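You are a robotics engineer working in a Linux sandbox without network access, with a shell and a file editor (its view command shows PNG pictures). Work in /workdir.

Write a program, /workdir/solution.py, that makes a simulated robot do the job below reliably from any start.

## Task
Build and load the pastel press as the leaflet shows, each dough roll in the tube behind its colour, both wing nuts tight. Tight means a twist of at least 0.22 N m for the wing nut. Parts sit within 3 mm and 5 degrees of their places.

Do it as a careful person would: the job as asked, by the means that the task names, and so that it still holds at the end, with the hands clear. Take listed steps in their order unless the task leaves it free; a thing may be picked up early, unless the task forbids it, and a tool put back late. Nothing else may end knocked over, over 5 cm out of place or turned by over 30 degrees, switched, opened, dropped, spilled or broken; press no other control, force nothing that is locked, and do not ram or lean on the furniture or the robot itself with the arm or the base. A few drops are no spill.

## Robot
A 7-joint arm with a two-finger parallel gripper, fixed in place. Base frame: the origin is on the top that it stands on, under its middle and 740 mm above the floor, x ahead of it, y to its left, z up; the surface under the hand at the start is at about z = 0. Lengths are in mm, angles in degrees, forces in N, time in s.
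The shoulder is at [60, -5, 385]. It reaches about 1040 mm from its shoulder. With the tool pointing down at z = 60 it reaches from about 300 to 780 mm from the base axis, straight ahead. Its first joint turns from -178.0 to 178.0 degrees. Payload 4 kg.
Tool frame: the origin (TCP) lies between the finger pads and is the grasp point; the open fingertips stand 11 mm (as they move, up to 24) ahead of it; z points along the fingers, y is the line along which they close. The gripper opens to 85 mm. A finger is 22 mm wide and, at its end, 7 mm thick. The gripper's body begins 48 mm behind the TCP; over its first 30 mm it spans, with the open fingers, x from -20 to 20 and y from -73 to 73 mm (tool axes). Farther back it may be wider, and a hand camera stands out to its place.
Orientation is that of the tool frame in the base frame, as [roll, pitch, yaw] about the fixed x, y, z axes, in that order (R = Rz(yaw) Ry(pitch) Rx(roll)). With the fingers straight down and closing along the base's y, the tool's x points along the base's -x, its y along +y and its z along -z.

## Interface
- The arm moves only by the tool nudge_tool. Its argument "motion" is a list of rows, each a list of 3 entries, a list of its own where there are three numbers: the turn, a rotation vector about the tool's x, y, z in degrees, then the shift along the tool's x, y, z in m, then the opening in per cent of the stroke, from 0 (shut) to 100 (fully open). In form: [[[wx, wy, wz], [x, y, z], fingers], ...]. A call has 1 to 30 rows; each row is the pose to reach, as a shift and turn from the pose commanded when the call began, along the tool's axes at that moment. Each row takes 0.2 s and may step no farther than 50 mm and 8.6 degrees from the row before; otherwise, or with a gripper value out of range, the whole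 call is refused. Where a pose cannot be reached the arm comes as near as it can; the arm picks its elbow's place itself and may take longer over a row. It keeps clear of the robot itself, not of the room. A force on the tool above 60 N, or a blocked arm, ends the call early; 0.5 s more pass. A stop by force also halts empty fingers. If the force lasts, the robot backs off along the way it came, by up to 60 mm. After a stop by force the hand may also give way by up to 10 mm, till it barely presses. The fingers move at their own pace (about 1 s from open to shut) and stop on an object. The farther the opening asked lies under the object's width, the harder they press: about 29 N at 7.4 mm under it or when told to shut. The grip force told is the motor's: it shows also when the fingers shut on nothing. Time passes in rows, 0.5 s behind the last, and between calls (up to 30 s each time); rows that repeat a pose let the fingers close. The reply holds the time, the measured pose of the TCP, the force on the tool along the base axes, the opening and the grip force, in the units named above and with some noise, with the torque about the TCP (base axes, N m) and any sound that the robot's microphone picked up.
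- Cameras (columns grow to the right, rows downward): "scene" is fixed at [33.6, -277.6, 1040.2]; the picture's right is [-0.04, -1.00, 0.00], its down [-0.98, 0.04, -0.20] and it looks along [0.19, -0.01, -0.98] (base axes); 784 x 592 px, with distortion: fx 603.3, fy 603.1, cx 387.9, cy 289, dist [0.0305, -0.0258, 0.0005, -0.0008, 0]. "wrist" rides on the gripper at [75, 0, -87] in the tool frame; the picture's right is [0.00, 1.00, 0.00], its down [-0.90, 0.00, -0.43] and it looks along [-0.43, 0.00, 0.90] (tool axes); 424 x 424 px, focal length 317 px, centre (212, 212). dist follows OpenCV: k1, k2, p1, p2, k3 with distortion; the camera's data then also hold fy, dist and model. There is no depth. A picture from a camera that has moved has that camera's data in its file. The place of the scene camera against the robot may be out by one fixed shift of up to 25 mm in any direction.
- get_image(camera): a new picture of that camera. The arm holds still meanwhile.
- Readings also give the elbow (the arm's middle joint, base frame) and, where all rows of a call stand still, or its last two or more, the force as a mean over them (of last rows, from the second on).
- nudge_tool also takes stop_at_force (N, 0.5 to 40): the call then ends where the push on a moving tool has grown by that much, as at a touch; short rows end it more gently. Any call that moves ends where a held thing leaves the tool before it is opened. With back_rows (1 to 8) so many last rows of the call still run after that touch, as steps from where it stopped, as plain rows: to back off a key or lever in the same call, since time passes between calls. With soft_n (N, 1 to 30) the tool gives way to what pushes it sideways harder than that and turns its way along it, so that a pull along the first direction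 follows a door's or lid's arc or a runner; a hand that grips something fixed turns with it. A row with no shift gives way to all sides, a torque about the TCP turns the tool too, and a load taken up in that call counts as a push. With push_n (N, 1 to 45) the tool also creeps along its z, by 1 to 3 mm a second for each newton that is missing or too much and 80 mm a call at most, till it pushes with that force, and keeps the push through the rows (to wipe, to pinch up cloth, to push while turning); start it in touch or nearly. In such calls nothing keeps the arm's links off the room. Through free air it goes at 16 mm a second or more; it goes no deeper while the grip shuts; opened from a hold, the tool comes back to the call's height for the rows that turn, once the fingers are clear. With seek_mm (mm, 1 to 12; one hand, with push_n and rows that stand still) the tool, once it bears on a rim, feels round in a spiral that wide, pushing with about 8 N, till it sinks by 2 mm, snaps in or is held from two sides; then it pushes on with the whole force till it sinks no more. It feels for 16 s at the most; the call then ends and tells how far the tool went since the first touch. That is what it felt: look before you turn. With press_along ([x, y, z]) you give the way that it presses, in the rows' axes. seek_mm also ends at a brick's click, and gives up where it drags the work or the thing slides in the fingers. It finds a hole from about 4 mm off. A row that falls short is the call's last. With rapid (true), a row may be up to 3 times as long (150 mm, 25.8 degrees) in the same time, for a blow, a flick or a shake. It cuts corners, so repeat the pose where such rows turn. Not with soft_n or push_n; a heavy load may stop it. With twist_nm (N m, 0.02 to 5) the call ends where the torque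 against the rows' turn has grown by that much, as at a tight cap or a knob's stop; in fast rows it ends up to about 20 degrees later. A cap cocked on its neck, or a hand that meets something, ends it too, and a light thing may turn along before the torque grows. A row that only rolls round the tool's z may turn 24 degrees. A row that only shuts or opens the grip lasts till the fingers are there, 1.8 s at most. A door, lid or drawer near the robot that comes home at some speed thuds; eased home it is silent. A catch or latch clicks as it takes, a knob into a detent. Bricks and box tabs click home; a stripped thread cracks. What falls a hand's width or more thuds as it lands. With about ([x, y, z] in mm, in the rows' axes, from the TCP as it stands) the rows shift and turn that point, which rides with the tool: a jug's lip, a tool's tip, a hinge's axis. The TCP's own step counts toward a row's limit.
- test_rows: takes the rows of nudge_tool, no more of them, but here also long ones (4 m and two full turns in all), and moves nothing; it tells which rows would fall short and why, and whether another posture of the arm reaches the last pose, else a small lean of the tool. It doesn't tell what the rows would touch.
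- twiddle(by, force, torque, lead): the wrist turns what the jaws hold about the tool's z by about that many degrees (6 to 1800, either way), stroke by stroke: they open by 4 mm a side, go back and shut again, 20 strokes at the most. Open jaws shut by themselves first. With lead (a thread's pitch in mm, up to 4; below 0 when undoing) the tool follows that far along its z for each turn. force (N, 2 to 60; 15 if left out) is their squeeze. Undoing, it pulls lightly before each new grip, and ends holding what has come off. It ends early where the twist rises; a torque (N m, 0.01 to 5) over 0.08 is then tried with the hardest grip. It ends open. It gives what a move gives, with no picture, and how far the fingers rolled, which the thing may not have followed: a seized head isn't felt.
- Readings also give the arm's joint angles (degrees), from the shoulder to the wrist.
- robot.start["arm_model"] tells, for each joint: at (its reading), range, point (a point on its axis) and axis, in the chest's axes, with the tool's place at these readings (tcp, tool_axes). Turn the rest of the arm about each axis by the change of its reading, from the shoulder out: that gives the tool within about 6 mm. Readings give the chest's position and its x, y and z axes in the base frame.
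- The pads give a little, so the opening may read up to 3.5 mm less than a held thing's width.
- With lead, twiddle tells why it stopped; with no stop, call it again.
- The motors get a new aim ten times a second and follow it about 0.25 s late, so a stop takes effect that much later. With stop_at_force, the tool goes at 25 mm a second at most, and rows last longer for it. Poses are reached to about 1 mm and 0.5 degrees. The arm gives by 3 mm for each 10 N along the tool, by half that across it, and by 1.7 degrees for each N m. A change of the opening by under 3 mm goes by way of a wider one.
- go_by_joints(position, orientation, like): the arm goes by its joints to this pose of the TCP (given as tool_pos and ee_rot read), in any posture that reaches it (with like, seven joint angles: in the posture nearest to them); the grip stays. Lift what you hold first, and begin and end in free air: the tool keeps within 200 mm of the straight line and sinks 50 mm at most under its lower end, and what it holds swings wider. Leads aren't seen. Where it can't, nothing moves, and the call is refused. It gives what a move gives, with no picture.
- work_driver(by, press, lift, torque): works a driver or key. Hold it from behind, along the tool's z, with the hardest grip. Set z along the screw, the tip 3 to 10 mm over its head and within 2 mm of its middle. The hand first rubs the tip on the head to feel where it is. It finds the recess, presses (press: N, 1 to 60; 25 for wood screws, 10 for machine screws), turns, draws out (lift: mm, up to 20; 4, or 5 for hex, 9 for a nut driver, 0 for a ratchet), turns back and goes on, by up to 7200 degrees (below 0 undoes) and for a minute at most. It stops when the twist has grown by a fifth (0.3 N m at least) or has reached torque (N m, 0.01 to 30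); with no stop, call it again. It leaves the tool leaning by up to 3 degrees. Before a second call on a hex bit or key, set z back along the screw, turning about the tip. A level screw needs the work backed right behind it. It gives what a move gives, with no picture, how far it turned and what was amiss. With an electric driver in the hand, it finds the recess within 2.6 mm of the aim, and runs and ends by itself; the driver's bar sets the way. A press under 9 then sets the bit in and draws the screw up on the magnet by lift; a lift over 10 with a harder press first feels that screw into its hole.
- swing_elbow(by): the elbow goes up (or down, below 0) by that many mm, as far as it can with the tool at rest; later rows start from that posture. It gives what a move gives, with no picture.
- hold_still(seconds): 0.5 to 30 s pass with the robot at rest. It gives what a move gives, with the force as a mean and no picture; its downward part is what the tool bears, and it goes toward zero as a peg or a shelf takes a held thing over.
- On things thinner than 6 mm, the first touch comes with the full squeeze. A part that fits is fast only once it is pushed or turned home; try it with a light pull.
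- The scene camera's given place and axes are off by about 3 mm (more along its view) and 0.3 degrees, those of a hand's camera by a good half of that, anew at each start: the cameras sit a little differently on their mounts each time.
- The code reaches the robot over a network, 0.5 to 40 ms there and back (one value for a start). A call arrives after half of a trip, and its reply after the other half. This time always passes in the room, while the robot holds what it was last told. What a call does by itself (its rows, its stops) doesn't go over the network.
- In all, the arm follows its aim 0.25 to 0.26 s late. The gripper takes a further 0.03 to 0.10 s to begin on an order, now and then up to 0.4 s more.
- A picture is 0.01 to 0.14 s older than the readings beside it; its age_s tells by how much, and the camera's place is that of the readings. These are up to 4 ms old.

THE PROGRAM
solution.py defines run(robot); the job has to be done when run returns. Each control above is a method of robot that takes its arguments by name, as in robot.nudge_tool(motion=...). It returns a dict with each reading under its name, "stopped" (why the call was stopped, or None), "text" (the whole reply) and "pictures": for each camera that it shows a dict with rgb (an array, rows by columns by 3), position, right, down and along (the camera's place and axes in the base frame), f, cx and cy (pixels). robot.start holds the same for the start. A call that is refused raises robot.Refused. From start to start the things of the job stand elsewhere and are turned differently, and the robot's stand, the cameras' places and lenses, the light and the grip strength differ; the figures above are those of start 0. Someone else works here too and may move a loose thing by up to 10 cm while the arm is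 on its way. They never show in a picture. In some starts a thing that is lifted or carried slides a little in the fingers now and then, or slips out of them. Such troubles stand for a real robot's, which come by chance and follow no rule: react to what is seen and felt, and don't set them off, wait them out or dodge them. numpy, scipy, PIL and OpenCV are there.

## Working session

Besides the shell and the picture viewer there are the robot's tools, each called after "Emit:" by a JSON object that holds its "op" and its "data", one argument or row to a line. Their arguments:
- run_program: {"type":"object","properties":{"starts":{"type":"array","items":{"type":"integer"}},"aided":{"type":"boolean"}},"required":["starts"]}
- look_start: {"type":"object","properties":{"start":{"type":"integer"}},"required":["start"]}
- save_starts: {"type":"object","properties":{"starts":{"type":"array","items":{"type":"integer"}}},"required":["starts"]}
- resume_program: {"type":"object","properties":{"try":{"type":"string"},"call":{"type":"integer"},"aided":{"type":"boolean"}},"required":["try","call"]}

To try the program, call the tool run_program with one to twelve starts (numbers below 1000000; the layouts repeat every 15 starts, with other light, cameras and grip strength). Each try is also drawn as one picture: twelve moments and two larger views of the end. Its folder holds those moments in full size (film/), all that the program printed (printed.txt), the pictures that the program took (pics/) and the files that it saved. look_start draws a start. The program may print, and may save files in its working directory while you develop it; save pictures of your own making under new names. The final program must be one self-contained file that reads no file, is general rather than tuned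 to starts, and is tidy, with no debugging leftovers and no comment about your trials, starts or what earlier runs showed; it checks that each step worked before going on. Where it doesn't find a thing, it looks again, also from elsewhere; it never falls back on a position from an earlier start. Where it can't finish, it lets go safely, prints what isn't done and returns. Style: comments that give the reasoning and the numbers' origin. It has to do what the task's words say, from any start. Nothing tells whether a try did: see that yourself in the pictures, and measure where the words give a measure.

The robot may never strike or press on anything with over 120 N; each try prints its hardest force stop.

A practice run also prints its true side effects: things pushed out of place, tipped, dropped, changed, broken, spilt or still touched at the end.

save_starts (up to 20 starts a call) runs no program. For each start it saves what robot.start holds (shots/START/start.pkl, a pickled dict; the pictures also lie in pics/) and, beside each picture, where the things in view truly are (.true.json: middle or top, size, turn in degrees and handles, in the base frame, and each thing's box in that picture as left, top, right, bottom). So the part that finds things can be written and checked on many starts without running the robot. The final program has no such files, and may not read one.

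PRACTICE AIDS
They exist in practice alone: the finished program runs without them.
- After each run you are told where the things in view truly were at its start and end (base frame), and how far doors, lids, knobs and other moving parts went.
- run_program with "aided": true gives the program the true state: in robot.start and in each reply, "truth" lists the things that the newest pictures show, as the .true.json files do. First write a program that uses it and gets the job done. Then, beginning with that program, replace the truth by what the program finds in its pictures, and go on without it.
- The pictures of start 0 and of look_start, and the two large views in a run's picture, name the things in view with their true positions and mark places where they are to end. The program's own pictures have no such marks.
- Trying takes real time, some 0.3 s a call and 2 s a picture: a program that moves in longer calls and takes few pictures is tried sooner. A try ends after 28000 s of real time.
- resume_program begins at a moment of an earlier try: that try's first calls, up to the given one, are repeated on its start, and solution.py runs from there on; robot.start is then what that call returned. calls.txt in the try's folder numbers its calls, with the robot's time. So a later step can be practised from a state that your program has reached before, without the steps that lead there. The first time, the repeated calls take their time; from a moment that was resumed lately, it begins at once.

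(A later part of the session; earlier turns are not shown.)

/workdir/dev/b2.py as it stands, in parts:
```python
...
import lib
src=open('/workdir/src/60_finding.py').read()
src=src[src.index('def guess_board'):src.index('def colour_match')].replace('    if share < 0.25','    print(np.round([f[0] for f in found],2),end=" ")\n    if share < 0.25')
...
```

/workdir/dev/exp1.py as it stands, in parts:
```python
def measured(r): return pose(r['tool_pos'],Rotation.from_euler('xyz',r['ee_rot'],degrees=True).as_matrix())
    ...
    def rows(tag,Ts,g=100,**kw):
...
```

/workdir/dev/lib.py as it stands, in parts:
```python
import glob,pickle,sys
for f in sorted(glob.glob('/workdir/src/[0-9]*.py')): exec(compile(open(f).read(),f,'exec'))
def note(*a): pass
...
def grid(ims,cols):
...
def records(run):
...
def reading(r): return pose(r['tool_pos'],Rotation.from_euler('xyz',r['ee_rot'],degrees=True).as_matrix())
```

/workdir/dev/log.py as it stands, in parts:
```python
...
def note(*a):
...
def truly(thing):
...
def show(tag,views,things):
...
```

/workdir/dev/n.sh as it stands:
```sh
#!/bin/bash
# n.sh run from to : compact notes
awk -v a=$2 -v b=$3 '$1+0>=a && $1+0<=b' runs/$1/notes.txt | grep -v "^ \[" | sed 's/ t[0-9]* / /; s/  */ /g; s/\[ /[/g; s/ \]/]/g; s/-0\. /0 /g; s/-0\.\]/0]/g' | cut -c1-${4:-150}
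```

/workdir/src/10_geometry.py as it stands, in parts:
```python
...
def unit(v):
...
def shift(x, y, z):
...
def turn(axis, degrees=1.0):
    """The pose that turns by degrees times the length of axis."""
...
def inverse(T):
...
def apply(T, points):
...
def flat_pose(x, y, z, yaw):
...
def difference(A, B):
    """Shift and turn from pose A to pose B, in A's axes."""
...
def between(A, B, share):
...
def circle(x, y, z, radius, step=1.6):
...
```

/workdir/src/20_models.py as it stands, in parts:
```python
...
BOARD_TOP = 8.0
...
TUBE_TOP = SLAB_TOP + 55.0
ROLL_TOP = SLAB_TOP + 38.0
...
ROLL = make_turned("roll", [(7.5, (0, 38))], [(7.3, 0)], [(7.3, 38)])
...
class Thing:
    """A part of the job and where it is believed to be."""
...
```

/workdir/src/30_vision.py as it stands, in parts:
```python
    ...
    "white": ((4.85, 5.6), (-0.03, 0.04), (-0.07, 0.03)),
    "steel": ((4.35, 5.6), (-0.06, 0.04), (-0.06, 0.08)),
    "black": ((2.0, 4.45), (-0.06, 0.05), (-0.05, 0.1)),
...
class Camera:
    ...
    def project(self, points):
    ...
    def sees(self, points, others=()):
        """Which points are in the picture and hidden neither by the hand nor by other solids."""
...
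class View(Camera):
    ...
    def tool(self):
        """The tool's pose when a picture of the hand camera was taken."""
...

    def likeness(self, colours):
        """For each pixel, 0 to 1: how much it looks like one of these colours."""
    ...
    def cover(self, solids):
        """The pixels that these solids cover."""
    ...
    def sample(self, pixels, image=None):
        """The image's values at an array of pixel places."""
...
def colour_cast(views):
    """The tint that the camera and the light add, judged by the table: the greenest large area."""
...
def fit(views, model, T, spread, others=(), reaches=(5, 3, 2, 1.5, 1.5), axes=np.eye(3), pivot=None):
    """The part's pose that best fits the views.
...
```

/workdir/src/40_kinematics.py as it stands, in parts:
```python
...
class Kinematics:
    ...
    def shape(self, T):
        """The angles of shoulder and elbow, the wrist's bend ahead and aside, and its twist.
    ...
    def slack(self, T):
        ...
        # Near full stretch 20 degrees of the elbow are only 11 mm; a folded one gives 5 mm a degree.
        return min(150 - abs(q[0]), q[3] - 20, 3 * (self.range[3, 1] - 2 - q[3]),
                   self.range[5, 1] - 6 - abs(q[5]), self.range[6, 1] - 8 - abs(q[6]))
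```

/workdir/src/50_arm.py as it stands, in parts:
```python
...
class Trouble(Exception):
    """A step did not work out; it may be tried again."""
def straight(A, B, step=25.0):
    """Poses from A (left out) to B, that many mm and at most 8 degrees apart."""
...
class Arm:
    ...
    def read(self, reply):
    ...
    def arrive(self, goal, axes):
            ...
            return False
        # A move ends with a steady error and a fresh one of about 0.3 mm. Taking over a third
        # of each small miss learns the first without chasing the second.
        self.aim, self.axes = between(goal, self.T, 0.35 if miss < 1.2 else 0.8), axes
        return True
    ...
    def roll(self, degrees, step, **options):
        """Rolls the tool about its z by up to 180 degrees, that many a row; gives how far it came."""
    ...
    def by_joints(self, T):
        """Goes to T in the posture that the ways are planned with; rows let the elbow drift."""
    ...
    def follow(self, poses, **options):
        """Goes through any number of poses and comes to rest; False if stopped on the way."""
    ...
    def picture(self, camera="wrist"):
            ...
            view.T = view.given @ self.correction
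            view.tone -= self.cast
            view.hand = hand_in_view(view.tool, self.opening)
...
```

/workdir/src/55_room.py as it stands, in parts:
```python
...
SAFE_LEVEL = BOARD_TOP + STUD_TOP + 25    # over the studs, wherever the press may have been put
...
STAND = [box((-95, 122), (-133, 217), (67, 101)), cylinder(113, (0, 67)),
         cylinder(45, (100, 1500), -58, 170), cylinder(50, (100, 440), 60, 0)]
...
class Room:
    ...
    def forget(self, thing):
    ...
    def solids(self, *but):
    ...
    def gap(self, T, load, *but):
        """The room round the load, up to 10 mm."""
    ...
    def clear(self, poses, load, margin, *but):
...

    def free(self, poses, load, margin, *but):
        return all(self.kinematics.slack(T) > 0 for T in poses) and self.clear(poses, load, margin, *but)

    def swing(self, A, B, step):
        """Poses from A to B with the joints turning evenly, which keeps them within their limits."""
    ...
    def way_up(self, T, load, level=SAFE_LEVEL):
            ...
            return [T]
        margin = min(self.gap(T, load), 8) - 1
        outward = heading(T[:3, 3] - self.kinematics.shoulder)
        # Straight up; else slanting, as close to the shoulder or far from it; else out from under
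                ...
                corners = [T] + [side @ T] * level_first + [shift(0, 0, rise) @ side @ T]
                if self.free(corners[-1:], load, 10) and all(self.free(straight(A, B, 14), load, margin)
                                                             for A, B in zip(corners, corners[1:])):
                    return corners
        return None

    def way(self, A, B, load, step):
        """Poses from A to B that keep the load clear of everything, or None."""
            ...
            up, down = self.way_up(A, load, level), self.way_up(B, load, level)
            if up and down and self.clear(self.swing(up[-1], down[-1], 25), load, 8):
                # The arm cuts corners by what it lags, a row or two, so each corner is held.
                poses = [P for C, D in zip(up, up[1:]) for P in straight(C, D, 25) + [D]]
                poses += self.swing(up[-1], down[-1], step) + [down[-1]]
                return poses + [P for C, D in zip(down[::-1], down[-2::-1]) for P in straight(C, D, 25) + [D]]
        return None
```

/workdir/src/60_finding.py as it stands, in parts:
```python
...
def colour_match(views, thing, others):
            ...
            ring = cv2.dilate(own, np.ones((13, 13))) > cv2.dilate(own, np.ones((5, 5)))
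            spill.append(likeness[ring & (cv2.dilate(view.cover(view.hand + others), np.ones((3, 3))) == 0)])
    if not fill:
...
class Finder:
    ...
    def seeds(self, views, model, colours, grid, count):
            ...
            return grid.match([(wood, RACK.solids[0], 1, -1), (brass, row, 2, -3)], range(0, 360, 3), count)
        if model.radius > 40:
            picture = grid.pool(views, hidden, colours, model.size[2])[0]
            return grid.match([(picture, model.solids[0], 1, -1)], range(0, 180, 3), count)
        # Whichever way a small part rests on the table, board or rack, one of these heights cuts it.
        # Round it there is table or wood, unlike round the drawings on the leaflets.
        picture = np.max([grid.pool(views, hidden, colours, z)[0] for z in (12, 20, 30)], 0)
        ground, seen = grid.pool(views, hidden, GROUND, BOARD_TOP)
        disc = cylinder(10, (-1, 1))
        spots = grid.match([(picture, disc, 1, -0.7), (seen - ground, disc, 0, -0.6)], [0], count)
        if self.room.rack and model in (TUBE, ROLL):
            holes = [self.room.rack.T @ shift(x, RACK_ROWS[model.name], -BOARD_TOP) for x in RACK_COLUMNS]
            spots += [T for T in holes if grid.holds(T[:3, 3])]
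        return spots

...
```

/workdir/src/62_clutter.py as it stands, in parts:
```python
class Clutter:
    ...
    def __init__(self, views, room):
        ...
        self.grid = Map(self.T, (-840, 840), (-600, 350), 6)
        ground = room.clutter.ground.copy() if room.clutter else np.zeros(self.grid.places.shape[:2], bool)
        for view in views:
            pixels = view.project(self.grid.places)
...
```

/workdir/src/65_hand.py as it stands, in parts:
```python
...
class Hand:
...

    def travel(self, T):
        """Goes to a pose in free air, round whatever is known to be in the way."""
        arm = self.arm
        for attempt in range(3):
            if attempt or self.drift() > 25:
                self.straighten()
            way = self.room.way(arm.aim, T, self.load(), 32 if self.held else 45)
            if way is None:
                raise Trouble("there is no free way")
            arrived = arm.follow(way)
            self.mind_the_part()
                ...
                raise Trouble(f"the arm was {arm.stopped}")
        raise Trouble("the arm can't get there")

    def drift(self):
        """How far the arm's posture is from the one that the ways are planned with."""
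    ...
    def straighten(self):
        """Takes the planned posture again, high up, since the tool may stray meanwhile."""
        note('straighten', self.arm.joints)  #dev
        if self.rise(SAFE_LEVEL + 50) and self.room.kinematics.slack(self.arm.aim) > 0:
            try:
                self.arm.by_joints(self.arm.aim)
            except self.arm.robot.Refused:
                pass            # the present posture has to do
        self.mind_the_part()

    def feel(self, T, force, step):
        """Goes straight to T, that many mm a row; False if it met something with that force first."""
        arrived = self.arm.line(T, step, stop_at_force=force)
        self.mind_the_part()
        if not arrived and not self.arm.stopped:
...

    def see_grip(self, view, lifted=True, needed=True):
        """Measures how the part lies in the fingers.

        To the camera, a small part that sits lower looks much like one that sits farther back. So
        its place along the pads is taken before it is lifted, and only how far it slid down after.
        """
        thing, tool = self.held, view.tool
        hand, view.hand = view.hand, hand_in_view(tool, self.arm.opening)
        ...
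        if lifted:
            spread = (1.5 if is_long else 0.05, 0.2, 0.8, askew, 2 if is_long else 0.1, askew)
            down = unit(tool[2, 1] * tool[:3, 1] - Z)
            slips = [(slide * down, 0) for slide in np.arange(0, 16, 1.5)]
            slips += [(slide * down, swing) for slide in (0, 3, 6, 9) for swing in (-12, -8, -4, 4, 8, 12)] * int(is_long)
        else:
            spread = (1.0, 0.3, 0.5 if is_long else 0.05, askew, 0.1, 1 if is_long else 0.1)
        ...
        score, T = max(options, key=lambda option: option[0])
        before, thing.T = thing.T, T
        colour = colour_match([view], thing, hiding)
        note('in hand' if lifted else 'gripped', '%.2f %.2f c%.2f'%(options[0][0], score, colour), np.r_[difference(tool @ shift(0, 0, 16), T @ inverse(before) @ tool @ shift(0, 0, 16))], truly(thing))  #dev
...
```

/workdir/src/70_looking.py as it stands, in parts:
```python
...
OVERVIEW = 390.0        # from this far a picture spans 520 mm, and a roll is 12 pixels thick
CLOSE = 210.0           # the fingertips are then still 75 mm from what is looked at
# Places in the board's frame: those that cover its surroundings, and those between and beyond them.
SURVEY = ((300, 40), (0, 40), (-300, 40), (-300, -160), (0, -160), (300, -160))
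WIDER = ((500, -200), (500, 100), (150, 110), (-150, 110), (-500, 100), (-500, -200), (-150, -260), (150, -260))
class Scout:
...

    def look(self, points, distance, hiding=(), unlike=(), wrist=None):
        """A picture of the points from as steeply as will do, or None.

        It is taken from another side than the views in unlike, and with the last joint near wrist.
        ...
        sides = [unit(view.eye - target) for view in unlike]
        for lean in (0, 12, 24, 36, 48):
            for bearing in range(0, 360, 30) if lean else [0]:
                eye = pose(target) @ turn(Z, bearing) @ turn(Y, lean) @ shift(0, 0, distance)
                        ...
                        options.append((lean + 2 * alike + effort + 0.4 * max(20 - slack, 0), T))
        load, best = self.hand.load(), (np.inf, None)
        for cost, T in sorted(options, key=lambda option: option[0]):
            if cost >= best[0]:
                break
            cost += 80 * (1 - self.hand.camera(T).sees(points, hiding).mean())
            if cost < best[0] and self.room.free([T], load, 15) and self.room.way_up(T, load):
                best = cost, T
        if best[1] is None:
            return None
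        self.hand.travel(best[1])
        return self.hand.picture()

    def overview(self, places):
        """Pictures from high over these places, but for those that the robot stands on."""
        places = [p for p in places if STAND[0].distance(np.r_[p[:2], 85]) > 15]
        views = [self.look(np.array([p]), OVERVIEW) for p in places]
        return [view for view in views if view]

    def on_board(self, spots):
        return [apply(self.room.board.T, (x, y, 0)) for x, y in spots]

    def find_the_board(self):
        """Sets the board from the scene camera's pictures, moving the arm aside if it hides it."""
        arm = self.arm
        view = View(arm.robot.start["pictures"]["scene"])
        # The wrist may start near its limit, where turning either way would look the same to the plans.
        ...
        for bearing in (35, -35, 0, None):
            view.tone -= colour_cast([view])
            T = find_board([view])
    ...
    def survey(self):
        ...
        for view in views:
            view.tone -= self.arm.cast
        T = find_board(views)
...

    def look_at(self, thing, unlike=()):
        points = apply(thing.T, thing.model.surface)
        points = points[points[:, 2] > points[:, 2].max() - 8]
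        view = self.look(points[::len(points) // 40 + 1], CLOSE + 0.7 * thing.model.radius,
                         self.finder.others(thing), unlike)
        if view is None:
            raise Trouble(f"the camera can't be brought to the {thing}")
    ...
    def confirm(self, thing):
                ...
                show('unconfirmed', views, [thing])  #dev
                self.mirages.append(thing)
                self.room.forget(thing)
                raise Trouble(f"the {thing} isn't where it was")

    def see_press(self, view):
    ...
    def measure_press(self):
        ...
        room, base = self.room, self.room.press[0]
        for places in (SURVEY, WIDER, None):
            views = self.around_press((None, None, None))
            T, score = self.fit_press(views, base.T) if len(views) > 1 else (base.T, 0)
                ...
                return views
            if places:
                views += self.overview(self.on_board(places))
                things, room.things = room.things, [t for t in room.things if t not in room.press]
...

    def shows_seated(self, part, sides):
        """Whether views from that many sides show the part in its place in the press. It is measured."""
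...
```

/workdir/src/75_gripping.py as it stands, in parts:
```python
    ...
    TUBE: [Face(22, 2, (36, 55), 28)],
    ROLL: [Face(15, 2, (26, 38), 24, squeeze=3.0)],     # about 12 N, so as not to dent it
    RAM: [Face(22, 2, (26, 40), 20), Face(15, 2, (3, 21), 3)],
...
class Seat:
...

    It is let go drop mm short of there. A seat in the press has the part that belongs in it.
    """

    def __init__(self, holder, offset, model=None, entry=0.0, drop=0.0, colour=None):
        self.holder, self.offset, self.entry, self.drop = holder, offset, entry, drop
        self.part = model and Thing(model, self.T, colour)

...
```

```bash
cd /workdir && dev/n.sh 015_start6 244 334 130 | grep -v straighten | grep -vE "holder|^[0-9]+ press" | head -50
```

```text
245 down 32.98 True [-0.23 0.09 -0.18] [0.25 0.3]
249 check white roll 0.012962288 23
253 check white roll 0.024443708 23
253 TROUBLE the white roll doesn't sit in its place
258 check white roll 0.024224771 23
277 measure press 0.88 [354.13 155.35 6.46] yaw -77.25 tilt [0.06 -1.33] [-0.07 -0.46 -0.06 -0.02 0.02 0.07]
277 found white roll 0.62 [2.21 502.19 7.5] yaw 179.92 tilt [57.3 -0.1]
277 missing [] [('white roll', 'T[346.8 -399.2 50.7] t1')]
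277 -- yellow roll 14.16 True [[0. 0. -1.]
280 hover yellow roll 0.61 [-0.28 0.08 0.07 0.01 0 -0.01] T[0.1 0.4 0.1] t0
284 closed 14.50 [0.07 0.28 -0.25] [1. 0.88 0.03 0.01 0. 0.17]
285 gripped 0.56 0.56 c0.67 [1.3 -0.04 0. 0. 0. 0.] T[0.6 -0.8 -0.5] t1
286 lifted 14.50 [-0.43 -0.06 -0.28] [-0.02 0.02 -0.02]
288 in hand 0.42 0.42 c0.40 [0 -0.11 -0.38 0.01 -0.01 0] T[-0.5 -0.8 -1.] t2
291 down 54.89 False [-0.5 0.3 0.9] [0.28 -0.62]
301 measure press 0.87 [354.34 155.33 6.76] yaw -77.29 tilt [-0.01 -1.28] [-0.01 -0.17 0.3 0.06 -0.06 0.04]
303 in hand 0.44 0.44 c0.32 [0. 0 0.08 -0.03 0.01 0.] T[0.3 -1.6 -0.6] t2
306 down 54.46 False [0.4 -0.3 0.6] [0.5 -0.68]
309 in hand 0.36 0.36 c0.31 [0 -0.05 -0.02 0.03 -0.01 0] T[0 -2.2 -0.1] t3
312 down 54.73 False [0.2 0.1 0.6] [-0.17 0]
315 in hand 0.40 0.40 c0.35 [0. 0.01 0.09 -0.05 0. 0.] T[-0.3 -1.7 -0.2] t3
318 down 53.05 False [-0.8 0.9 0.3] [1. 0.27]
321 in hand 0.31 0.31 c0.24 [0. -0.13 0.37 0.07 0. 0] T[0.1 -3.2 0.4] t9
324 down 54.13 False [-0.4 0.3 0.5] [-0.03 1.1]
327 in hand 0.36 0.36 c0.21 [0 0.01 -0.12 -0.05 -0.01 0] T[-0.2 -3.4 0.3] t9
330 down 53.97 False [-0.7 -0.2 0.7] [0.06 -0.49]
331 TROUBLE the yellow roll doesn't go in
334 in hand 0.24 0.24 c0.47 [0. 0.04 0.14 0 0. 0.] T[2.1 3.4 0.4] t10
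```

```bash
cd /workdir && for s in 1 2 3 4 5 6 7 8 9 10 11 13; do echo -n "$s: "; awk '$3=="--"{p=$4; if($5=="roll")p=substr($4,1,2)"R"} $3=="blocked"{printf "[b%.0f]",$4} $3=="down"{printf "%s:%.0f ", p, $4}' runs/015_start$s/notes.txt; echo; done; dev/n.sh 015_start1 560 620 130 | grep -vE "straighten|holder|^[0-9]+ press" | head -24
```

```text
1: slab:-0 block:1 tube:0 tube:-1 tube:0 tube:1 whR:33 blR:33 yeR:32 brR:54 brR:54 brR:54 brR:54 brR:54 brR:54 brR:33 
2: slab:-2 block:-0 tube:0 tube:-0 tube:-1 tube:-0 blR:33 yeR:32 whR:33 brR:33 
3: slab:-1 block:-0 tube:-0 tube:-0 tube:-1 tube:0 blR:33 yeR:33 brR:33 whR:33 
4: slab:-1 block:0 tube:-1 tube:-1 tube:-0 tube:1 blR:33 yeR:33 brR:33 whR:33 ram:-1 ram:-1 ram:-2 ram:-1 bar:0 
5: slab:-1 block:-0 tube:-0 tube:-1 tube:0 [b21]tube:-0 blR:54 blR:54 blR:33 brR:33 whR:33 yeR:33 ram:-1 ram:-1 ram:-1 ram:-1 bar:-0 
6: slab:-2 block:-0 tube:-0 tube:-0 tube:-0 tube:-0 blR:33 whR:33 yeR:55 yeR:54 yeR:55 yeR:53 yeR:54 yeR:54 yeR:33 brR:33 
7: slab:1 block:-0 tube:-0 tube:-0 tube:-0 tube:1 yeR:33 blR:33 whR:33 brR:33 
8: slab:-1 block:0 tube:-1 tube:-1 [b20]tube:-2 [b21]tube:19 [b19]tube:-2 blR:32 whR:33 yeR:33 brR:33 
9: slab:-0 block:0 tube:-0 tube:0 tube:-0 [b22]tube:1 blR:33 
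10: slab:-1 block:0 tube:-0 tube:-0 tube:-1 tube:-0 whR:33 yeR:33 blR:34 brR:32 ram:-1 ram:-2 ram:-2 ram:-1 bar:-1 
11: slab:-0 block:-0 tube:-1 tube:-0 tube:-0 [b20]tube:-1 blR:33 whR:33 yeR:33 brR:33 
13: slab:1 [b12]block:-0 tube:-1 tube:-4 tube:-1 tube:-0 blR:33 whR:33 yeR:33 brR:33 
563 check yellow roll 0.9583333 23
563 -- brown roll 13.42 True [[0. 0. -1.]
566 hover brown roll 0.55 [-0.85 0.21 0.25 0 0 0] T[0.7 -0.8 0.1] t0
570 closed 14.30 [-0.05 0.31 -0.08] [-0.29 -0.23 0.04 0.1 -0.1 -0.34]
571 gripped 0.58 0.58 c0.62 [-0.19 0.02 0 0 0 0.] T[0.9 -1. -0.1] t1
572 lifted 14.30 [0.17 0.19 -0.34] [-0.01 0.03 0.]
575 in hand 0.47 0.47 c0.81 [0 0.06 -0.05 -0.05 -0.01 0.] T[1. 0.6 0.5] t1
578 down 54.45 False [-0.1 -0.1 -0.6] [-0.62 0.75]
587 measure press 0.89 [400.02 -94.62 8.43] yaw -44.98 tilt [0.06 0.03] [0.27 0.02 0.4 -0.02 -0.03 0.06]
589 in hand 0.38 0.38 c0.82 [0 -0.16 0.08 0.11 0 0] T[1.7 0.4 0.2] t2
592 down 53.77 False [0.4 -0.2 0.1] [0.26 -0.02]
595 in hand 0.33 0.33 c0.75 [0 -0.07 0.03 0.09 0 0] T[1.6 1.5 0.2] t4
598 down 54.14 False [-0.2 0. 0.8] [-0.55 0.11]
601 in hand 0.31 0.31 c0.78 [0 -0.01 0.02 0.11 0 0] T[1.9 1.4 0.7] t4
604 down 53.82 False [0.4 -0.3 0.] [0.07 -0.14]
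607 in hand 0.32 0.32 c0.72 [0. -0.02 0.01 0.27 0. 0.] T[1.5 1.8 1.1] t4
610 down 54.02 False [-0.1 0.3 -0.1] [-0.71 1.37]
613 in hand 0.37 0.37 c0.78 [0. 0.02 0.01 0.4 0. 0.01] T[1.6 1.5 0.4] t4
616 down 53.61 False [0.3 -0.6 -0.9] [-0.64 0.07]
617 TROUBLE the brown roll doesn't go in
619 in hand 0.28 0.28 c0.68 [0 0.02 -0.09 -0.02 0 0] T[1.6 1.5 0.6] t5
```

```bash
cd /workdir && cat > dev/s1.py <<'P'
import re,glob,numpy as np
C=[];D=[]
for f in glob.glob('/workdir/runs/015_*/notes.txt'):
    for l in open(f):
        b=re.findall(r'\[([^\]]*)\]',l)
        if ' closed ' in l: C.append([float(x) for x in b[1].split()])
        if ' down 3' in l: D.append([float(x) for x in b[1].split()])
C=np.array(C);D=np.array(D); print(len(C),C.mean(0).round(2),C.std(0).round(2),len(D),D.std(0))
P
python3 dev/s1.py; grep -E "^(28[1-9]|29[01]) " runs/015_start6/log.txt | sed 's/joint angles.*\]//; s/np.float64//g; s/wrist_torque[^|]*|//; s/contact_force[^|]*|//' | cut -c1-330
```

```text
173 [-0.03  0.   -0.21  0.   -0.    0.01] [0.48 0.45 0.44 0.17 0.16 0.18] 45 [2.03042678 0.43484432]
281 nudge_tool {'rows': 4, 'last': [[-0.0, -0.0, 0.1], [-0.07, -0.98, 20.04], 34.1]} => t: 628.7 | tool_pos: [631.0, 184.4, 104.0] | ee_rot: [180.0, 0.0, 150.1] |  mean force: [0.08, -0.41, -0.1] |  grip_width: 28.6 | finger_force: 0.1 | 
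282 nudge_tool {'stop_at_force': 5, 'rows': 11, 'last': [[-0.0, -0.0, 0.0], [-0.01, -0.21, 41.09], 34.1]} => t: 631.5 | tool_pos: [630.3, 182.5, 63.0] | ee_rot: [180.0, 0.0, 150.1] |  mean force: [0.45, 0.31, -0.18] |  grip_width: 28.6 | finger_force: 0.1 | 
283 nudge_tool {'stop_at_force': 5, 'rows': 5, 'last': [[-0.0, -0.0, 0.1], [0.24, 1.09, 4.22], 34.1]} => t: 633.0 | tool_pos: [630.2, 185.0, 58.5] | ee_rot: [180.0, 0.0, 150.1] |  mean force: [0.31, 0.0, 0.07] |  grip_width: 28.6 | finger_force: 0.0 | 
284 nudge_tool {'rows': 2, 'last': [[0.0, 0.0, 0.0], [0.0, 0.0, 0.0], 14.1]} => t: 634.2 | tool_pos: [630.3, 185.1, 58.7] | ee_rot: [-180.0, 0.0, 149.8] |  mean force: [0.07, 0.28, -0.25] |  grip_width: 14.5 | finger_force: 5.7 | 
285 get_image {'camera': 'wrist'} => taken
286 nudge_tool {'stop_at_force': 25, 'rows': 8, 'last': [[-0.0, -0.0, -0.0], [-0.0, 0.0, -28.0], 14.1]} => t: 636.5 | tool_pos: [631.2, 183.5, 87.1] | ee_rot: [-180.0, 0.0, 149.8] |  mean force: [-0.43, -0.06, -0.28] |  grip_width: 14.5 | finger_force: 5.8 | 
287 nudge_tool {'rows': 24, 'last': [[-0.6, 1.3, 62.1], [257.92, -129.18, -88.24], 14.1]} => t: 642.0 | tool_pos: [342.3, 202.3, 175.8] | ee_rot: [-179.8, -1.1, 87.8] |  mean force: [0.2, 0.09, -0.47] |  grip_width: 14.5 | finger_force: 5.7 | 
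288 get_image {'camera': 'wrist'} => taken
289 nudge_tool {'rows': 4, 'last': [[-0.0, 0.1, 0.1], [-0.46, 0.94, 13.59], 14.1]} => t: 644.0 | tool_pos: [343.3, 201.6, 161.5] | ee_rot: [-179.8, -1.1, 87.8] |  mean force: [0.01, 0.12, -0.37] |  grip_width: 14.5 | finger_force: 6.0 | 
290 nudge_tool {'stop_at_force': 4, 'rows': 6, 'last': [[-0.0, 0.1, 0.1], [0.04, 0.14, 11.9], 14.1]} => t: 645.8 | tool_pos: [344.4, 201.3, 150.1] | ee_rot: [-179.8, -1.6, 87.3] |  mean force: [-0.04, 0.32, -0.09] |  grip_width: 14.5 | finger_force: 6.3 | 
291 nudge_tool {'stop_at_force': 3, 'rows': 11, 'last': [[-0.0, -0.1, -0.1], [0.22, -0.26, 8.11], 14.1]} => t: 647.6 | tool_pos: [343.1, 202.4, 146.7] | ee_rot: [-179.7, -1.6, 87.3] |   grip_width: 14.5 | finger_force: 6.1 |  | stopped in row 7: the force on the tool changed by as much as was asked; the commanded pose now lies o
```

```bash
cd /workdir && cat > dev/s2.py <<'P'
import sys; sys.path.insert(0,'/workdir/dev')
from lib import *
ALL=[]
for s in (1,2,3,4,5,6,7,8,9,10,11,13):
    prev=None; rows=[]
    for n,name,kw,r in records('/workdir/runs/015_start%d'%s):
        if 'tool_pos' not in r or name=='get_image': continue
        T=reading(r); ok=name=='nudge_tool' and not r['stopped'] and 'push_n' not in kw
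        if ok and prev is not None:
            m=kw['motion'][-1]; mv=np.array(m[1])*1000
            d=T[:3,3]-prev[:3,3]-prev[:3,:3]@mv
            free=np.linalg.norm(r['contact_force'])<1.5
            rows.append((n,np.linalg.norm(mv),np.linalg.norm(m[0]),*d,free,len(kw['motion'])))
        prev=T if ok else None
    a=np.array(rows); a=a[a[:,6]>0]; ALL.append(a)
    sm=a[(a[:,1]>0.01)&(a[:,1]<20)&(a[:,2]<1)]
    i=np.flatnonzero((np.diff(a[:,0])==1)&(a[1:,1]<45)&(a[:-1,1]<45)&(a[1:,1]>1)&(a[:-1,1]>1)&(a[1:,2]<1)&(a[:-1,2]<1))
    print(s,len(sm),'delta sd',sm[:,3:6].std(0).round(2),'max',np.abs(sm[:,3:6]).max().round(1),'lag1 %.2f'%np.corrcoef(a[i,3:5].ravel(),a[i+1,3:5].ravel())[0,1])
a=np.vstack(ALL); a=a[a[:,2]<1]
for lo,hi in ((0,0.01),(0.01,2),(2,5),(5,10),(10,20),(20,50)):
    b=a[(a[:,1]>=lo)&(a[:,1]<hi)]; print(lo,hi,len(b),b[:,3:6].std(0).round(2))
P
python3 dev/s2.py; grep -h -o "grip_width: 1[345].[0-9] | finger_force: [0-9.]*" runs/015_start*/log.txt | awk '{print $5}' | sort -n | awk '{a[NR]=$1} END{print a[1],a[int(NR/4)],a[int(NR/2)],a[int(3*NR/4)],a[NR]}'
```

```text
1 73 delta sd [0.65 0.58 0.54] max 1.9 lag1 -0.26
2 59 delta sd [0.37 0.42 0.37] max 1.1 lag1 -0.28
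3 50 delta sd [0.59 0.56 0.57] max 1.6 lag1 -0.34
4 142 delta sd [0.42 0.41 0.55] max 3.3 lag1 -0.33
5 108 delta sd [0.55 0.52 0.56] max 1.7 lag1 -0.29
6 69 delta sd [0.59 0.69 0.59] max 1.8 lag1 -0.25
7 51 delta sd [0.34 0.49 0.44] max 1.2 lag1 -0.18
8 51 delta sd [0.62 0.59 0.62] max 1.7 lag1 -0.27
9 48 delta sd [0.35 0.39 0.39] max 1.0 lag1 -0.28
10 88 delta sd [0.61 0.58 0.55] max 2.0 lag1 -0.26
11 45 delta sd [0.45 0.37 0.43] max 1.1 lag1 -0.28
13 45 delta sd [0.37 0.49 0.34] max 1.1 lag1 -0.28
0 0.01 424 [0.19 0.19 0.24]
0.01 2 59 [0.42 0.36 0.41]
2 5 184 [0.42 0.45 0.48]
5 10 168 [0.46 0.48 0.49]
10 20 418 [0.58 0.57 0.57]
20 50 709 [0.61 0.66 0.72]
0.0 0.1 6.1 7.1 35.2
```

```bash
cd /workdir && cp -r src src_015 && python3 - <<'P'
import re
def sub(f,a,b,n=1):
    p='/workdir/src/'+f; s=open(p).read()
    assert s.count(a)>=1,(f,a)
    assert n==0 or s.count(a)==n,(f,a,s.count(a))
    open(p,'w').write(s.replace(a,b))

# ---- vision
sub('30_vision.py','''    "steel": ((4.35''','''    "pale": ((3.8, 5.6), (-0.04, 0.08), (-0.12, 0.06)),       # white, in the shade of a tube
    "steel": ((4.35''')
sub('30_vision.py','''    def likeness(self, colours):''','''    def remove_cast(self, cast):
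        """Takes the camera's tint out of the tones; an overexposed pixel has lost some or all of it already."""
        overexposed = self.smooth.max(2, keepdims=True) > 250
        self.tone -= np.where(overexposed, np.clip(self.tone, np.minimum(cast, 0), np.maximum(cast, 0)), cast)
        self.likenesses = {}

    def likeness(self, colours):''')
sub('50_arm.py','view.tone -= self.cast','view.remove_cast(self.cast)')
sub('70_looking.py','view.tone -= colour_cast([view])','view.remove_cast(colour_cast([view]))')
sub('70_looking.py','view.tone -= self.arm.cast','view.remove_cast(self.arm.cast)')
sub('50_arm.py','''        # A move ends with a steady error and a fresh one of about 0.3 mm. Taking over a third
        # of each small miss learns the first without chasing the second.
        self.aim, self.axes = between(goal, self.T, 0.35 if miss < 1.2 else 0.8), axes''','''        # A move ends with a steady error and a fresh one of about 0.4 mm. Taking over less than
        # half of each small miss learns the first without chasing the second.
        self.aim, self.axes = between(goal, self.T, 0.4 if miss < 1.8 else 0.8), axes''')

# ---- kinematics
sub('40_kinematics.py','''        return min(150 - abs(q[0]), q[3] - 20, 3 * (self.range[3, 1] - 2 - q[3]),
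                   self.range[5, 1] - 6 - abs(q[5]), self.range[6, 1] - 8 - abs(q[6]))
''','''        # From 85 degrees on, the elbow has to dodge the stand's pole, which uses up range of the last joint.
        dodge = max(q[0] - 85, 0)
        return min(150 + q[0], 0.4 * (135 - q[0]), q[3] - 20, 3 * (self.range[3, 1] - 2 - q[3]),
                   self.range[5, 1] - 6 - abs(q[5]), self.range[6, 1] - 8 - abs(q[6]) - 2 * dodge)

    def centred(self, T):
        """The tool's pose rolled so that the last joint is in the middle of its range."""
        joints = self.joints(T)
        return T if joints is None else T @ turn(Z, joints[6])
''')

# ---- room
sub('55_room.py','''    def free(self, poses, load, margin, *but):
        return all(self.kinematics.slack(T) > 0 for T in poses) and self.clear(poses, load, margin, *but)
''','''    def free(self, poses, load, margin, *but, slack=0):
        return all(self.kinematics.slack(T) > slack for T in poses) and self.clear(poses, load, margin, *but)
''')
sub('55_room.py','''        margin = min(self.gap(T, load), 8) - 1
''','''        # A pose that is already too near something, or a limit, may be left in any way that is no worse.
        margin, slack = min(self.gap(T, load), 8) - 1, min(self.kinematics.slack(T) - 1, 0)
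''')
sub('55_room.py','''                if self.free(corners[-1:], load, 10) and all(self.free(straight(A, B, 14), load, margin)
                                                             for A, B in zip(corners, corners[1:])):
                    return corners
        return None
''','''                legs = (straight(A, B, 14) for A, B in zip(corners, corners[1:]))
                if (self.free(corners[-1:], load, 10, slack=slack)
                        and all(self.free(leg, load, margin, slack=slack) for leg in legs)):
                    return corners
        return None

    def way_across(self, A, B, load):
        """Corners of a way between two high poses, or None."""
        routes, a, b = [[A, B]], self.kinematics.shape(A), self.kinematics.shape(B)
        if a and b:
            # A wide swing may graze the wall or the stand's pole: then the arm is drawn in on the way.
            drawn_in = self.kinematics.tool([(a[0] + b[0]) / 2, 10, 100, 70, 0, (a[5] + b[5]) / 2])
            C, D = (self.kinematics.tool([0.75 * q[0], *q[1:]]) for q in (a, b))
            routes += [[A, drawn_in, B], [A, C, drawn_in, B], [A, drawn_in, D, B]]
        margin = min(self.gap(A, load) - 1, 8)
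        for corners in routes:
            if all(self.clear(self.swing(C, D, 25), load, margin) for C, D in zip(corners, corners[1:])):
                return corners
        return None
''')
sub('55_room.py','''            if up and down and self.clear(self.swing(up[-1], down[-1], 25), load, 8):
                # The arm cuts corners by what it lags, a row or two, so each corner is held.
                poses = [P for C, D in zip(up, up[1:]) for P in straight(C, D, 25) + [D]]
                poses += self.swing(up[-1], down[-1], step) + [down[-1]]
''','''            across = up and down and self.way_across(up[-1], down[-1], load)
            if across:
                # The arm cuts corners by what it lags, a row or two, so each corner is held.
                poses = [P for C, D in zip(up, up[1:]) for P in straight(C, D, 25) + [D]]
                poses += [P for C, D in zip(across, across[1:]) for P in self.swing(C, D, step) + [D]]
''')

# ---- finding
sub('60_finding.py','''            spill.append(likeness[ring & (cv2.dilate(view.cover(view.hand + others), np.ones((3, 3))) == 0)])''',
'''            ring &= cv2.dilate(view.cover(view.hand + others), np.ones((3, 3))) == 0
            # Round a part there is table or wood, unlike round the drawings on the leaflets.
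            spill.append(np.maximum(likeness, 0.5 * (1 - view.likeness(GROUND)))[ring])''')
sub('60_finding.py','''        if model.radius > 40:
            picture = grid.pool(views, hidden, colours, model.size[2])[0]
            return grid.match([(picture, model.solids[0], 1, -1)], range(0, 180, 3), count)
        # Whichever way a small part rests on the table, board or rack, one of these heights cuts it.
        # Round it there is table or wood, unlike round the drawings on the leaflets.
        picture = np.max([grid.pool(views, hidden, colours, z)[0] for z in (12, 20, 30)], 0)
        ground, seen = grid.pool(views, hidden, GROUND, BOARD_TOP)
''','''        ground, seen = grid.pool(views, hidden, GROUND, BOARD_TOP)
        if model.radius > 40:
            picture, body = grid.pool(views, hidden, colours, model.size[2])[0], model.solids[0]
            return grid.match([(picture, body, 1, -1), (seen - ground, body, 0, -0.4)], range(0, 180, 3), count)
        # Whichever way a small part rests on the table, board or rack, one of these heights cuts it.
        picture = np.max([grid.pool(views, hidden, colours, z)[0] for z in (12, 20, 30)], 0)
''')
sub('62_clutter.py','''        ground = room.clutter.ground.copy() if room.clutter else np.zeros(self.grid.places.shape[:2], bool)
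''','''        self.is_trusted = True
        ground = np.zeros(self.grid.places.shape[:2], bool)
        if room.clutter and room.clutter.is_trusted:
            ground |= room.clutter.ground
''')

# ---- hand
sub('65_hand.py','''    def travel(self, T):
        """Goes to a pose in free air, round whatever is known to be in the way."""
        arm = self.arm
        for attempt in range(3):
''','''    def travel(self, T, roughly=False):
        """Goes to a pose in free air, round whatever is known to be in the way."""
        arm = self.arm
        for attempt in range(2 if roughly else 3):
''')
sub('65_hand.py','''            if way is None:
''','''            if way is None:
                snap('noway', T)  #dev
''')
sub('65_hand.py','''        raise Trouble("the arm can't get there")

    def drift''','''        if not roughly:
            raise Trouble("the arm can't get there")

    def drift''')
sub('65_hand.py','''        note('straighten', self.arm.joints)  #dev
        if self.rise(SAFE_LEVEL + 50) and self.room.kinematics.slack(self.arm.aim) > 0:
            try:
                self.arm.by_joints(self.arm.aim)
            except self.arm.robot.Refused:
                pass            # the present posture has to do
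''','''        note('straighten', self.arm.joints)  #dev
        arm = self.arm
        if self.rise(SAFE_LEVEL + 50):
            unwound = straight(arm.aim, arm.aim @ turn(Z, 0.4 * arm.joints[6]))
            if abs(arm.joints[6]) > 160 and self.room.clear(unwound, self.load(), 8):
                arm.follow(unwound)
            if self.room.kinematics.slack(arm.aim) > 0:
                try:
                    arm.by_joints(arm.aim)
                except arm.robot.Refused:
                    pass        # the present posture has to do
''')
sub('65_hand.py','''    def see_grip(self, view, lifted=True, needed=True):
        """Measures how the part lies in the fingers.

        To the camera, a small part that sits lower looks much like one that sits farther back. So
        its place along the pads is taken before it is lifted, and only how far it slid down after.
        """
''','''    def see_grip(self, view, lifted=True, bumped=False):
        """Measures how the part lies in the fingers; False if the view doesn't show it there.

        To the camera, a small part that sits lower looks much like one that sits farther back. So
        its place along the pads is taken before it is lifted, and only how far it slid down after.
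        A long part may swing by its own weight, a small one only when it is bumped.
        """
''')
sub('65_hand.py','''            spread = (1.5 if is_long else 0.05, 0.2, 0.8, askew, 2 if is_long else 0.1, askew)
            down = unit(tool[2, 1] * tool[:3, 1] - Z)
            slips = [(slide * down, 0) for slide in np.arange(0, 16, 1.5)]
            slips += [(slide * down, swing) for slide in (0, 3, 6, 9) for swing in (-12, -8, -4, 4, 8, 12)] * int(is_long)
''','''            spread = (1.5 if is_long else 0.05, 0.2, 0.8, askew, 2 if is_long or bumped else 0.1, askew)
            down = unit(tool[2, 1] * tool[:3, 1] - Z)
            slips = [(slide * down, 0) for slide in np.arange(0, 16, 1.5)]
            if is_long or bumped:
                slides = (0, 3, 6, 9) if is_long else (-2, 0, 2)
                slips += [(slide * down, swing) for slide in slides for swing in (-12, -8, -4, 4, 8, 12)]
''')
s=open('/workdir/src/65_hand.py').read()
i=s.index("        before, thing.T = thing.T, T\n")
s=s[:i]+'''        note('in hand' if lifted else 'gripped', '%.2f %.2f'%(options[0][0], score), np.r_[difference(tool @ shift(0, 0, 16), T @ inverse(thing.T) @ tool @ shift(0, 0, 16))], truly(thing))  #dev
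        show('hand', view, [Thing(thing.model, T)])  #dev
        view.hand = hand
        if score > 0.25:
            thing.T, self.grip = T, inverse(T) @ tool
        return score > 0.25
'''
open('/workdir/src/65_hand.py','w').write(s)

# ---- gripping
sub('75_gripping.py','''    ROLL: [Face(15, 2, (26, 38), 24, squeeze=3.0)],     # about 12 N, so as not to dent it''','''    ROLL: [Face(15, 2, (20, 38), 18, squeeze=4.5)],     # about 12 N, so as not to dent it''')
sub('75_gripping.py','''    It is let go drop mm short of there. A seat in the press has the part that belongs in it.
    """

    def __init__(self, holder, offset, model=None, entry=0.0, drop=0.0, colour=None):
        self.holder, self.offset, self.entry, self.drop = holder, offset, entry, drop
''','''    It is let go drop mm short of there. A seat in the press has the part that belongs in it, and
    may have a hidden part as its floor.
    """

    def __init__(self, holder, offset, model=None, entry=0.0, drop=0.0, colour=None, floor=None):
        self.holder, self.offset, self.entry, self.drop, self.floor = holder, offset, entry, drop, floor
''')

# ---- looking
sub('70_looking.py','''    def look(self, points, distance, hiding=(), unlike=(), wrist=None):
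        """A picture of the points from as steeply as will do, or None.
''','''    def look(self, points, distance, hiding=(), unlike=(), wrist=None, leans=LEANS):
        """A picture of the points from as steeply as will do, or None.
''')
sub('70_looking.py','''        for lean in (0, 12, 24, 36, 48):
''','''        for lean in leans:
''')
sub('70_looking.py','''CLOSE = 210.0           # the fingertips are then still 75 mm from what is looked at
''','''CLOSE = 210.0           # the fingertips are then still 75 mm from what is looked at
LEANS = (0, 12, 24, 36, 48)
''')
sub('70_looking.py','''        load, best = self.hand.load(), (np.inf, None)
        for cost, T in sorted(options, key=lambda option: option[0]):
            if cost >= best[0]:
                break
            cost += 80 * (1 - self.hand.camera(T).sees(points, hiding).mean())
            if cost < best[0] and self.room.free([T], load, 15) and self.room.way_up(T, load):
                best = cost, T
        if best[1] is None:
            return None
        self.hand.travel(best[1])
        return self.hand.picture()

    def overview(self, places):
        """Pictures from high over these places, but for those that the robot stands on."""
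        places = [p for p in places if STAND[0].distance(np.r_[p[:2], 85]) > 15]
        views = [self.look(np.array([p]), OVERVIEW) for p in places]
        return [view for view in views if view]
''','''        load, best = self.hand.load(), (np.inf, None)
        if not self.room.way_up(self.arm.aim, load):
            snap('noway', self.arm.aim)  #dev
            raise Trouble("there is no free way")
        for cost, T in sorted(options, key=lambda option: option[0]):
            if cost >= best[0]:
                break
            cost += 80 * (1 - self.hand.camera(T).sees(points, hiding).mean())
            if cost < best[0] and self.room.free([T], load, 15) and self.room.way(self.arm.aim, T, load, 45):
                best = cost, T
        if best[1] is None:
            return None
        self.hand.travel(best[1], roughly=True)
        return self.hand.picture()

    def overview(self, places):
        """Pictures from high over these places; for one that the robot stands on, from beside it."""
        views = []
        for place in places:
            inward = unit((self.room.board.T[:3, 3] - place) * (1, 1, 0))
            steps = (place + way * inward for way in range(0, 400, 20))
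            place = next((p for p in steps if STAND[0].distance(np.r_[p[:2], 85]) > 30), place)
            views.append(self.look(np.array([place]), OVERVIEW))
        return [view for view in views if view]
''')
sub('70_looking.py','''    def look_at(self, thing, unlike=()):
''','''    def look_at(self, thing, unlike=(), leans=LEANS):
''')
sub('70_looking.py','''                         self.finder.others(thing), unlike)
''','''                         self.finder.others(thing), unlike, leans=leans)
''')
sub('70_looking.py','''                self.mirages.append(thing)
                self.room.forget(thing)
                raise Trouble(f"the {thing} isn't where it was")
''','''                self.doubt(thing)
                raise Trouble(f"the {thing} isn't where it was")

    def doubt(self, thing):
        """Forgets a thing that may have been a chance likeness, and with it the ground it seemed to hide."""
        self.mirages.append(thing)
        self.room.forget(thing)
        self.room.clutter.is_trusted = False
''')
sub('70_looking.py','''        for places in (SURVEY, WIDER, None):
''','''        for places in ((), SURVEY, WIDER, None):
''')
sub('70_looking.py','''            if places:
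''','''            if places is not None:
''')
s=open('/workdir/src/70_looking.py').read()
i=s.index("    def shows_seated(")
s=s[:i]+'''    def shows_roll(self, roll):
        """Whether the roll's top is seen 17 mm down its tube."""
        # From straight above, an empty tube's floor passes for white; aslant, its brass wall for yellow.
        leans, colour = ((17, 21), "pale") if roll.colour == "white" else ((0, 6, 12, 17, 21), roll.colour)
        view = self.look_at(roll, leans=leans)
        self.see_press(view)
        top = apply(roll.T, np.vstack([circle(0, 0, ROLL.size[2], r)[0] for r in (2, 3.5, 5)]))
        mouth = apply(inverse(roll.T), top + (view.eye - top) * (TUBE_TOP - ROLL_TOP) / (view.eye - top)[:, 2:])
        pixels = view.project(top[np.hypot(mouth[:, 0], mouth[:, 1]) < 6])
        score = view.sample(pixels, view.likeness((colour,))).sum() / (len(pixels) + 1)
        note('check', roll, score, len(pixels), np.median(view.sample(pixels, view.tone), 0))  #dev
        show('check', view, [])  #dev
        return score > 0.3

    def shows_seated(self, part, sides):
        """Whether views from that many sides show the part in its place in the press. It is measured."""
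        views, seat = [], part.T
        for _ in range(sides):
            views.append(self.look_at(part, views))
            self.see_press(views[-1])
        spread = (1, 1, 0.1, 0.05, 0.05, 1) if sides == 1 else (1, 1, 1.5, 1.5, 1.5, 1)
        part.T = fit(views, part.model, seat, spread, self.finder.others(part))
        score, (move, rotation) = self.finder.score(views, part), difference(seat, part.T)
        note('check', part, score, np.r_[move, rotation], truly(part))  #dev
        show('check', views, [part])  #dev
        part.T = seat @ flat_pose(*move[:2], 0, rotation[2])
        return score > 0.35 and np.hypot(*move[:2]) < 3 and abs(move[2]) < 1.6 and np.hypot(*rotation[:2]) < 2.5
'''
open('/workdir/src/70_looking.py','w').write(s)
P
grep -h "check" runs/015_start*/notes.txt | grep -v roll | awk '{print $4, ($4=="wing"?$6:$5)}' | sort -k1,1 -k2,2n | awk '{a[$1]=a[$1]" "$2} END{for(k in a) print k, a[k]}'
```

```text
block  0.66 0.72 0.72 0.73 0.73 0.74 0.74 0.75 0.78 0.80 0.80 0.83
wing  0.13 0.13 0.13 0.14 0.16 0.16 0.16 0.22 0.27 0.29 0.32 0.52 0.53 0.54 0.77
tube  0.00 0.08 0.10 0.10 0.17 0.19 0.20 0.21 0.24 0.27 0.28 0.29 0.30 0.31 0.31 0.32 0.33 0.33 0.34 0.34 0.35 0.36 0.36 0.36 0.37 0.38 0.38 0.38 0.39 0.40 0.40 0.40 0.41 0.41 0.42 0.45 0.46 0.46 0.46 0.47 0.47 0.47 0.48 0.48 0.48 0.48 0.49 0.49 0.49 0.51 0.51 0.53 0.53 0.54 0.56 0.57 0.58 0.58 0.59 0.59 0.60 0.60 0.61 0.62 0.62 0.63 0.63 0.64
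slab  0.00 0.00 0.00 0.00 0.00 0.00 0.00 0.00 0.59 0.63 0.68 0.89 0.90 0.91 0.91 0.91 0.91 0.92 0.93 0.94
ram  0.34 0.41 0.42 0.44 0.51 0.52 0.53 0.54 0.58 0.60 0.62 0.65 0.70
bar  0.87 0.89 0.92
```

```bash
cd /workdir && grep "check tube" runs/015_start*/notes.txt | awk '$5<0.34' | sed 's/  */ /g; s/runs.015_start//; s/notes.txt//' | cut -c1-120; f=$(grep "check tube" runs/015_start*/notes.txt | awk '$5<0.34 && $5>0.15' | awk -F'[/: ]' '{printf "runs/%s/s%04d_check.jpg:424,424,360 ", $2, $4}' | cut -d' ' -f1-8); python3 dev/sheet.py v/a.png 4 1 $f
```

```text
1/:401 t882 check tube 0.31 [ 0.78 0.38 0.01 -0. 0. -0. ] T[0.7 0.4 0.4] t0
1/:425 t925 check tube 0.33 [ 0.21 -0.34 0.01 0. 0. 0. ] T[1.2 0.8 0.4] t0
10/:103 t261 check tube 0.21 [-0.96 -0.31 -0.03 0. -0. -0. ] T[-0.5 1.2 -0.7] t3
10/:127 t307 check tube 0.30 [-0.19 0.1 0.01 -0. -0. 0. ] T[ 0.3 0.8 -0.1] t3
2/:142 t335 check tube 0.08 [ 0.41 -0.15 0.13 -0.27 0.3 -0. ] T[-25.9 26.4 -0.2] t0
2/:146 t342 check tube 0.00 [-0.5 0.04 0.6 -0.14 1.62 -0. ] T[-51.2 51.9 -0.7] t0
4/:103 t268 check tube 0.10 [-0.31 -0.71 0.02 0. -0. -0. ] T[ 0.7 0.8 -0.6] t1
4/:127 t312 check tube 0.10 [ 0.33 -0.56 0.03 0. 0. -0. ] T[ 0.9 -0.1 -0.8] t1
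4/:155 t365 check tube 0.20 [ 0.04 0.3 0.02 -0. -0. 0. ] T[ 1.5 0.3 -0.1] t1
5/:122 t294 check tube 0.27 [-0.08 0.21 0.01 -0. -0. -0. ] T[ 0.5 -0.3 -1.1] t2
5/:148 t342 check tube 0.28 [ 0.11 -0.06 0.01 0. 0. 0. ] T[ 1. 0.6 -1.1] t2
5/:171 t400 check tube 0.19 [-0.16 0.13 0. -0. -0. -0. ] T[-1.3 1.5 -0.2] t2
6/:136 t338 check tube 0.33 [ 0.45 -0.51 0.01 0. 0. -0. ] T[ 0. 0.2 -0.2] t1
8/:125 t318 check tube 0.32 [-0.68 0.25 0.03 -0. -0. -0.01] T[-3. 1.2 -1.3] t2
9/:93 t234 check tube 0.29 [-0.87 0.14 0.02 -0. -0. -0. ] T[-0.2 0.6 0.2] t0
9/:117 t277 check tube 0.24 [-0.81 0.62 0.02 -0. -0. -0. ] T[-0.5 0.4 0.4] t0
9/:141 t322 check tube 0.31 [-1.25 0.17 0.02 -0. -0. -0. ] T[-0.2 -0.3 0.4] t0
9/:169 t384 check tube 0.17 [ 0.74 0.21 0. -0. 0. 0. ] T[-2.1 -1.4 0.5] t0
```

View /workdir/v/a.png

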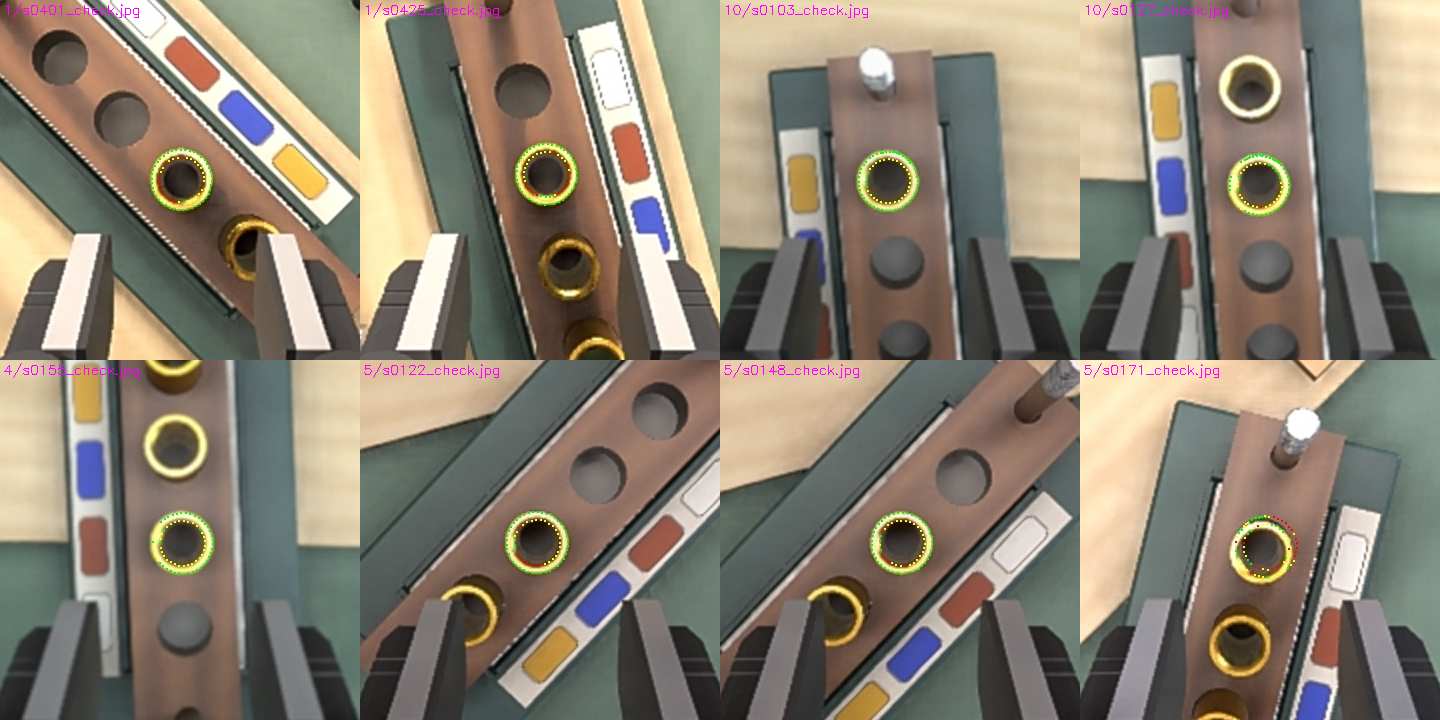

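```bash
cd /workdir && grep -E "^(288|303) " runs/015_start6/notes.txt | sed 's/  */ /g'; grep -E "^(575|589) " runs/015_start1/notes.txt | sed 's/  */ /g'; python3 dev/sheet.py v/a.png 4 1 runs/015_start6/s0288_aim.jpg:424,540,440 runs/015_start6/s0288_hand.jpg:424,540,440 runs/015_start1/s0575_aim.jpg:424,540,440 runs/015_start1/s0575_hand.jpg:424,540,440
```

```text
288 t642 in hand 0.42 0.42 c0.40 [-0. -0.11 -0.38 0.01 -0.01 -0. ] T[-0.5 -0.8 -1. ] t2
288 t642 press 0.82 [ 0.07 0.36 -0.07] T[-0.2 0.3 0.1] t1
288 t642 holder [ 0.33 0.04 0.01 0. 0. -0. ]
303 t674 in hand 0.44 0.44 c0.32 [ 0. -0. 0.08 -0.03 0.01 0. ] T[ 0.3 -1.6 -0.6] t2
303 t674 press 0.83 [ 0.05 0.06 -0.02] T[-0.3 0.2 -0.2] t1
303 t674 holder [-0.17 -0.26 -0. 0. -0. -0. ]
575 t1245 in hand 0.47 0.47 c0.81 [-0. 0.06 -0.05 -0.05 -0.01 0. ] T[1. 0.6 0.5] t1
575 t1245 press 0.81 [-0.03 -0.21 0.02] T[0.9 0.3 0.5] t0
575 t1245 holder [ 0.6 0.42 0. -0. -0. -0. ]
589 t1272 in hand 0.38 0.38 c0.82 [-0. -0.16 0.08 0.11 -0. -0. ] T[1.7 0.4 0.2] t2
589 t1272 press 0.80 [-0.22 -0.15 -0.07] T[0.9 0.6 0.1] t0
589 t1272 holder [ 0.43 -0.08 0. -0. 0. 0. ]
```

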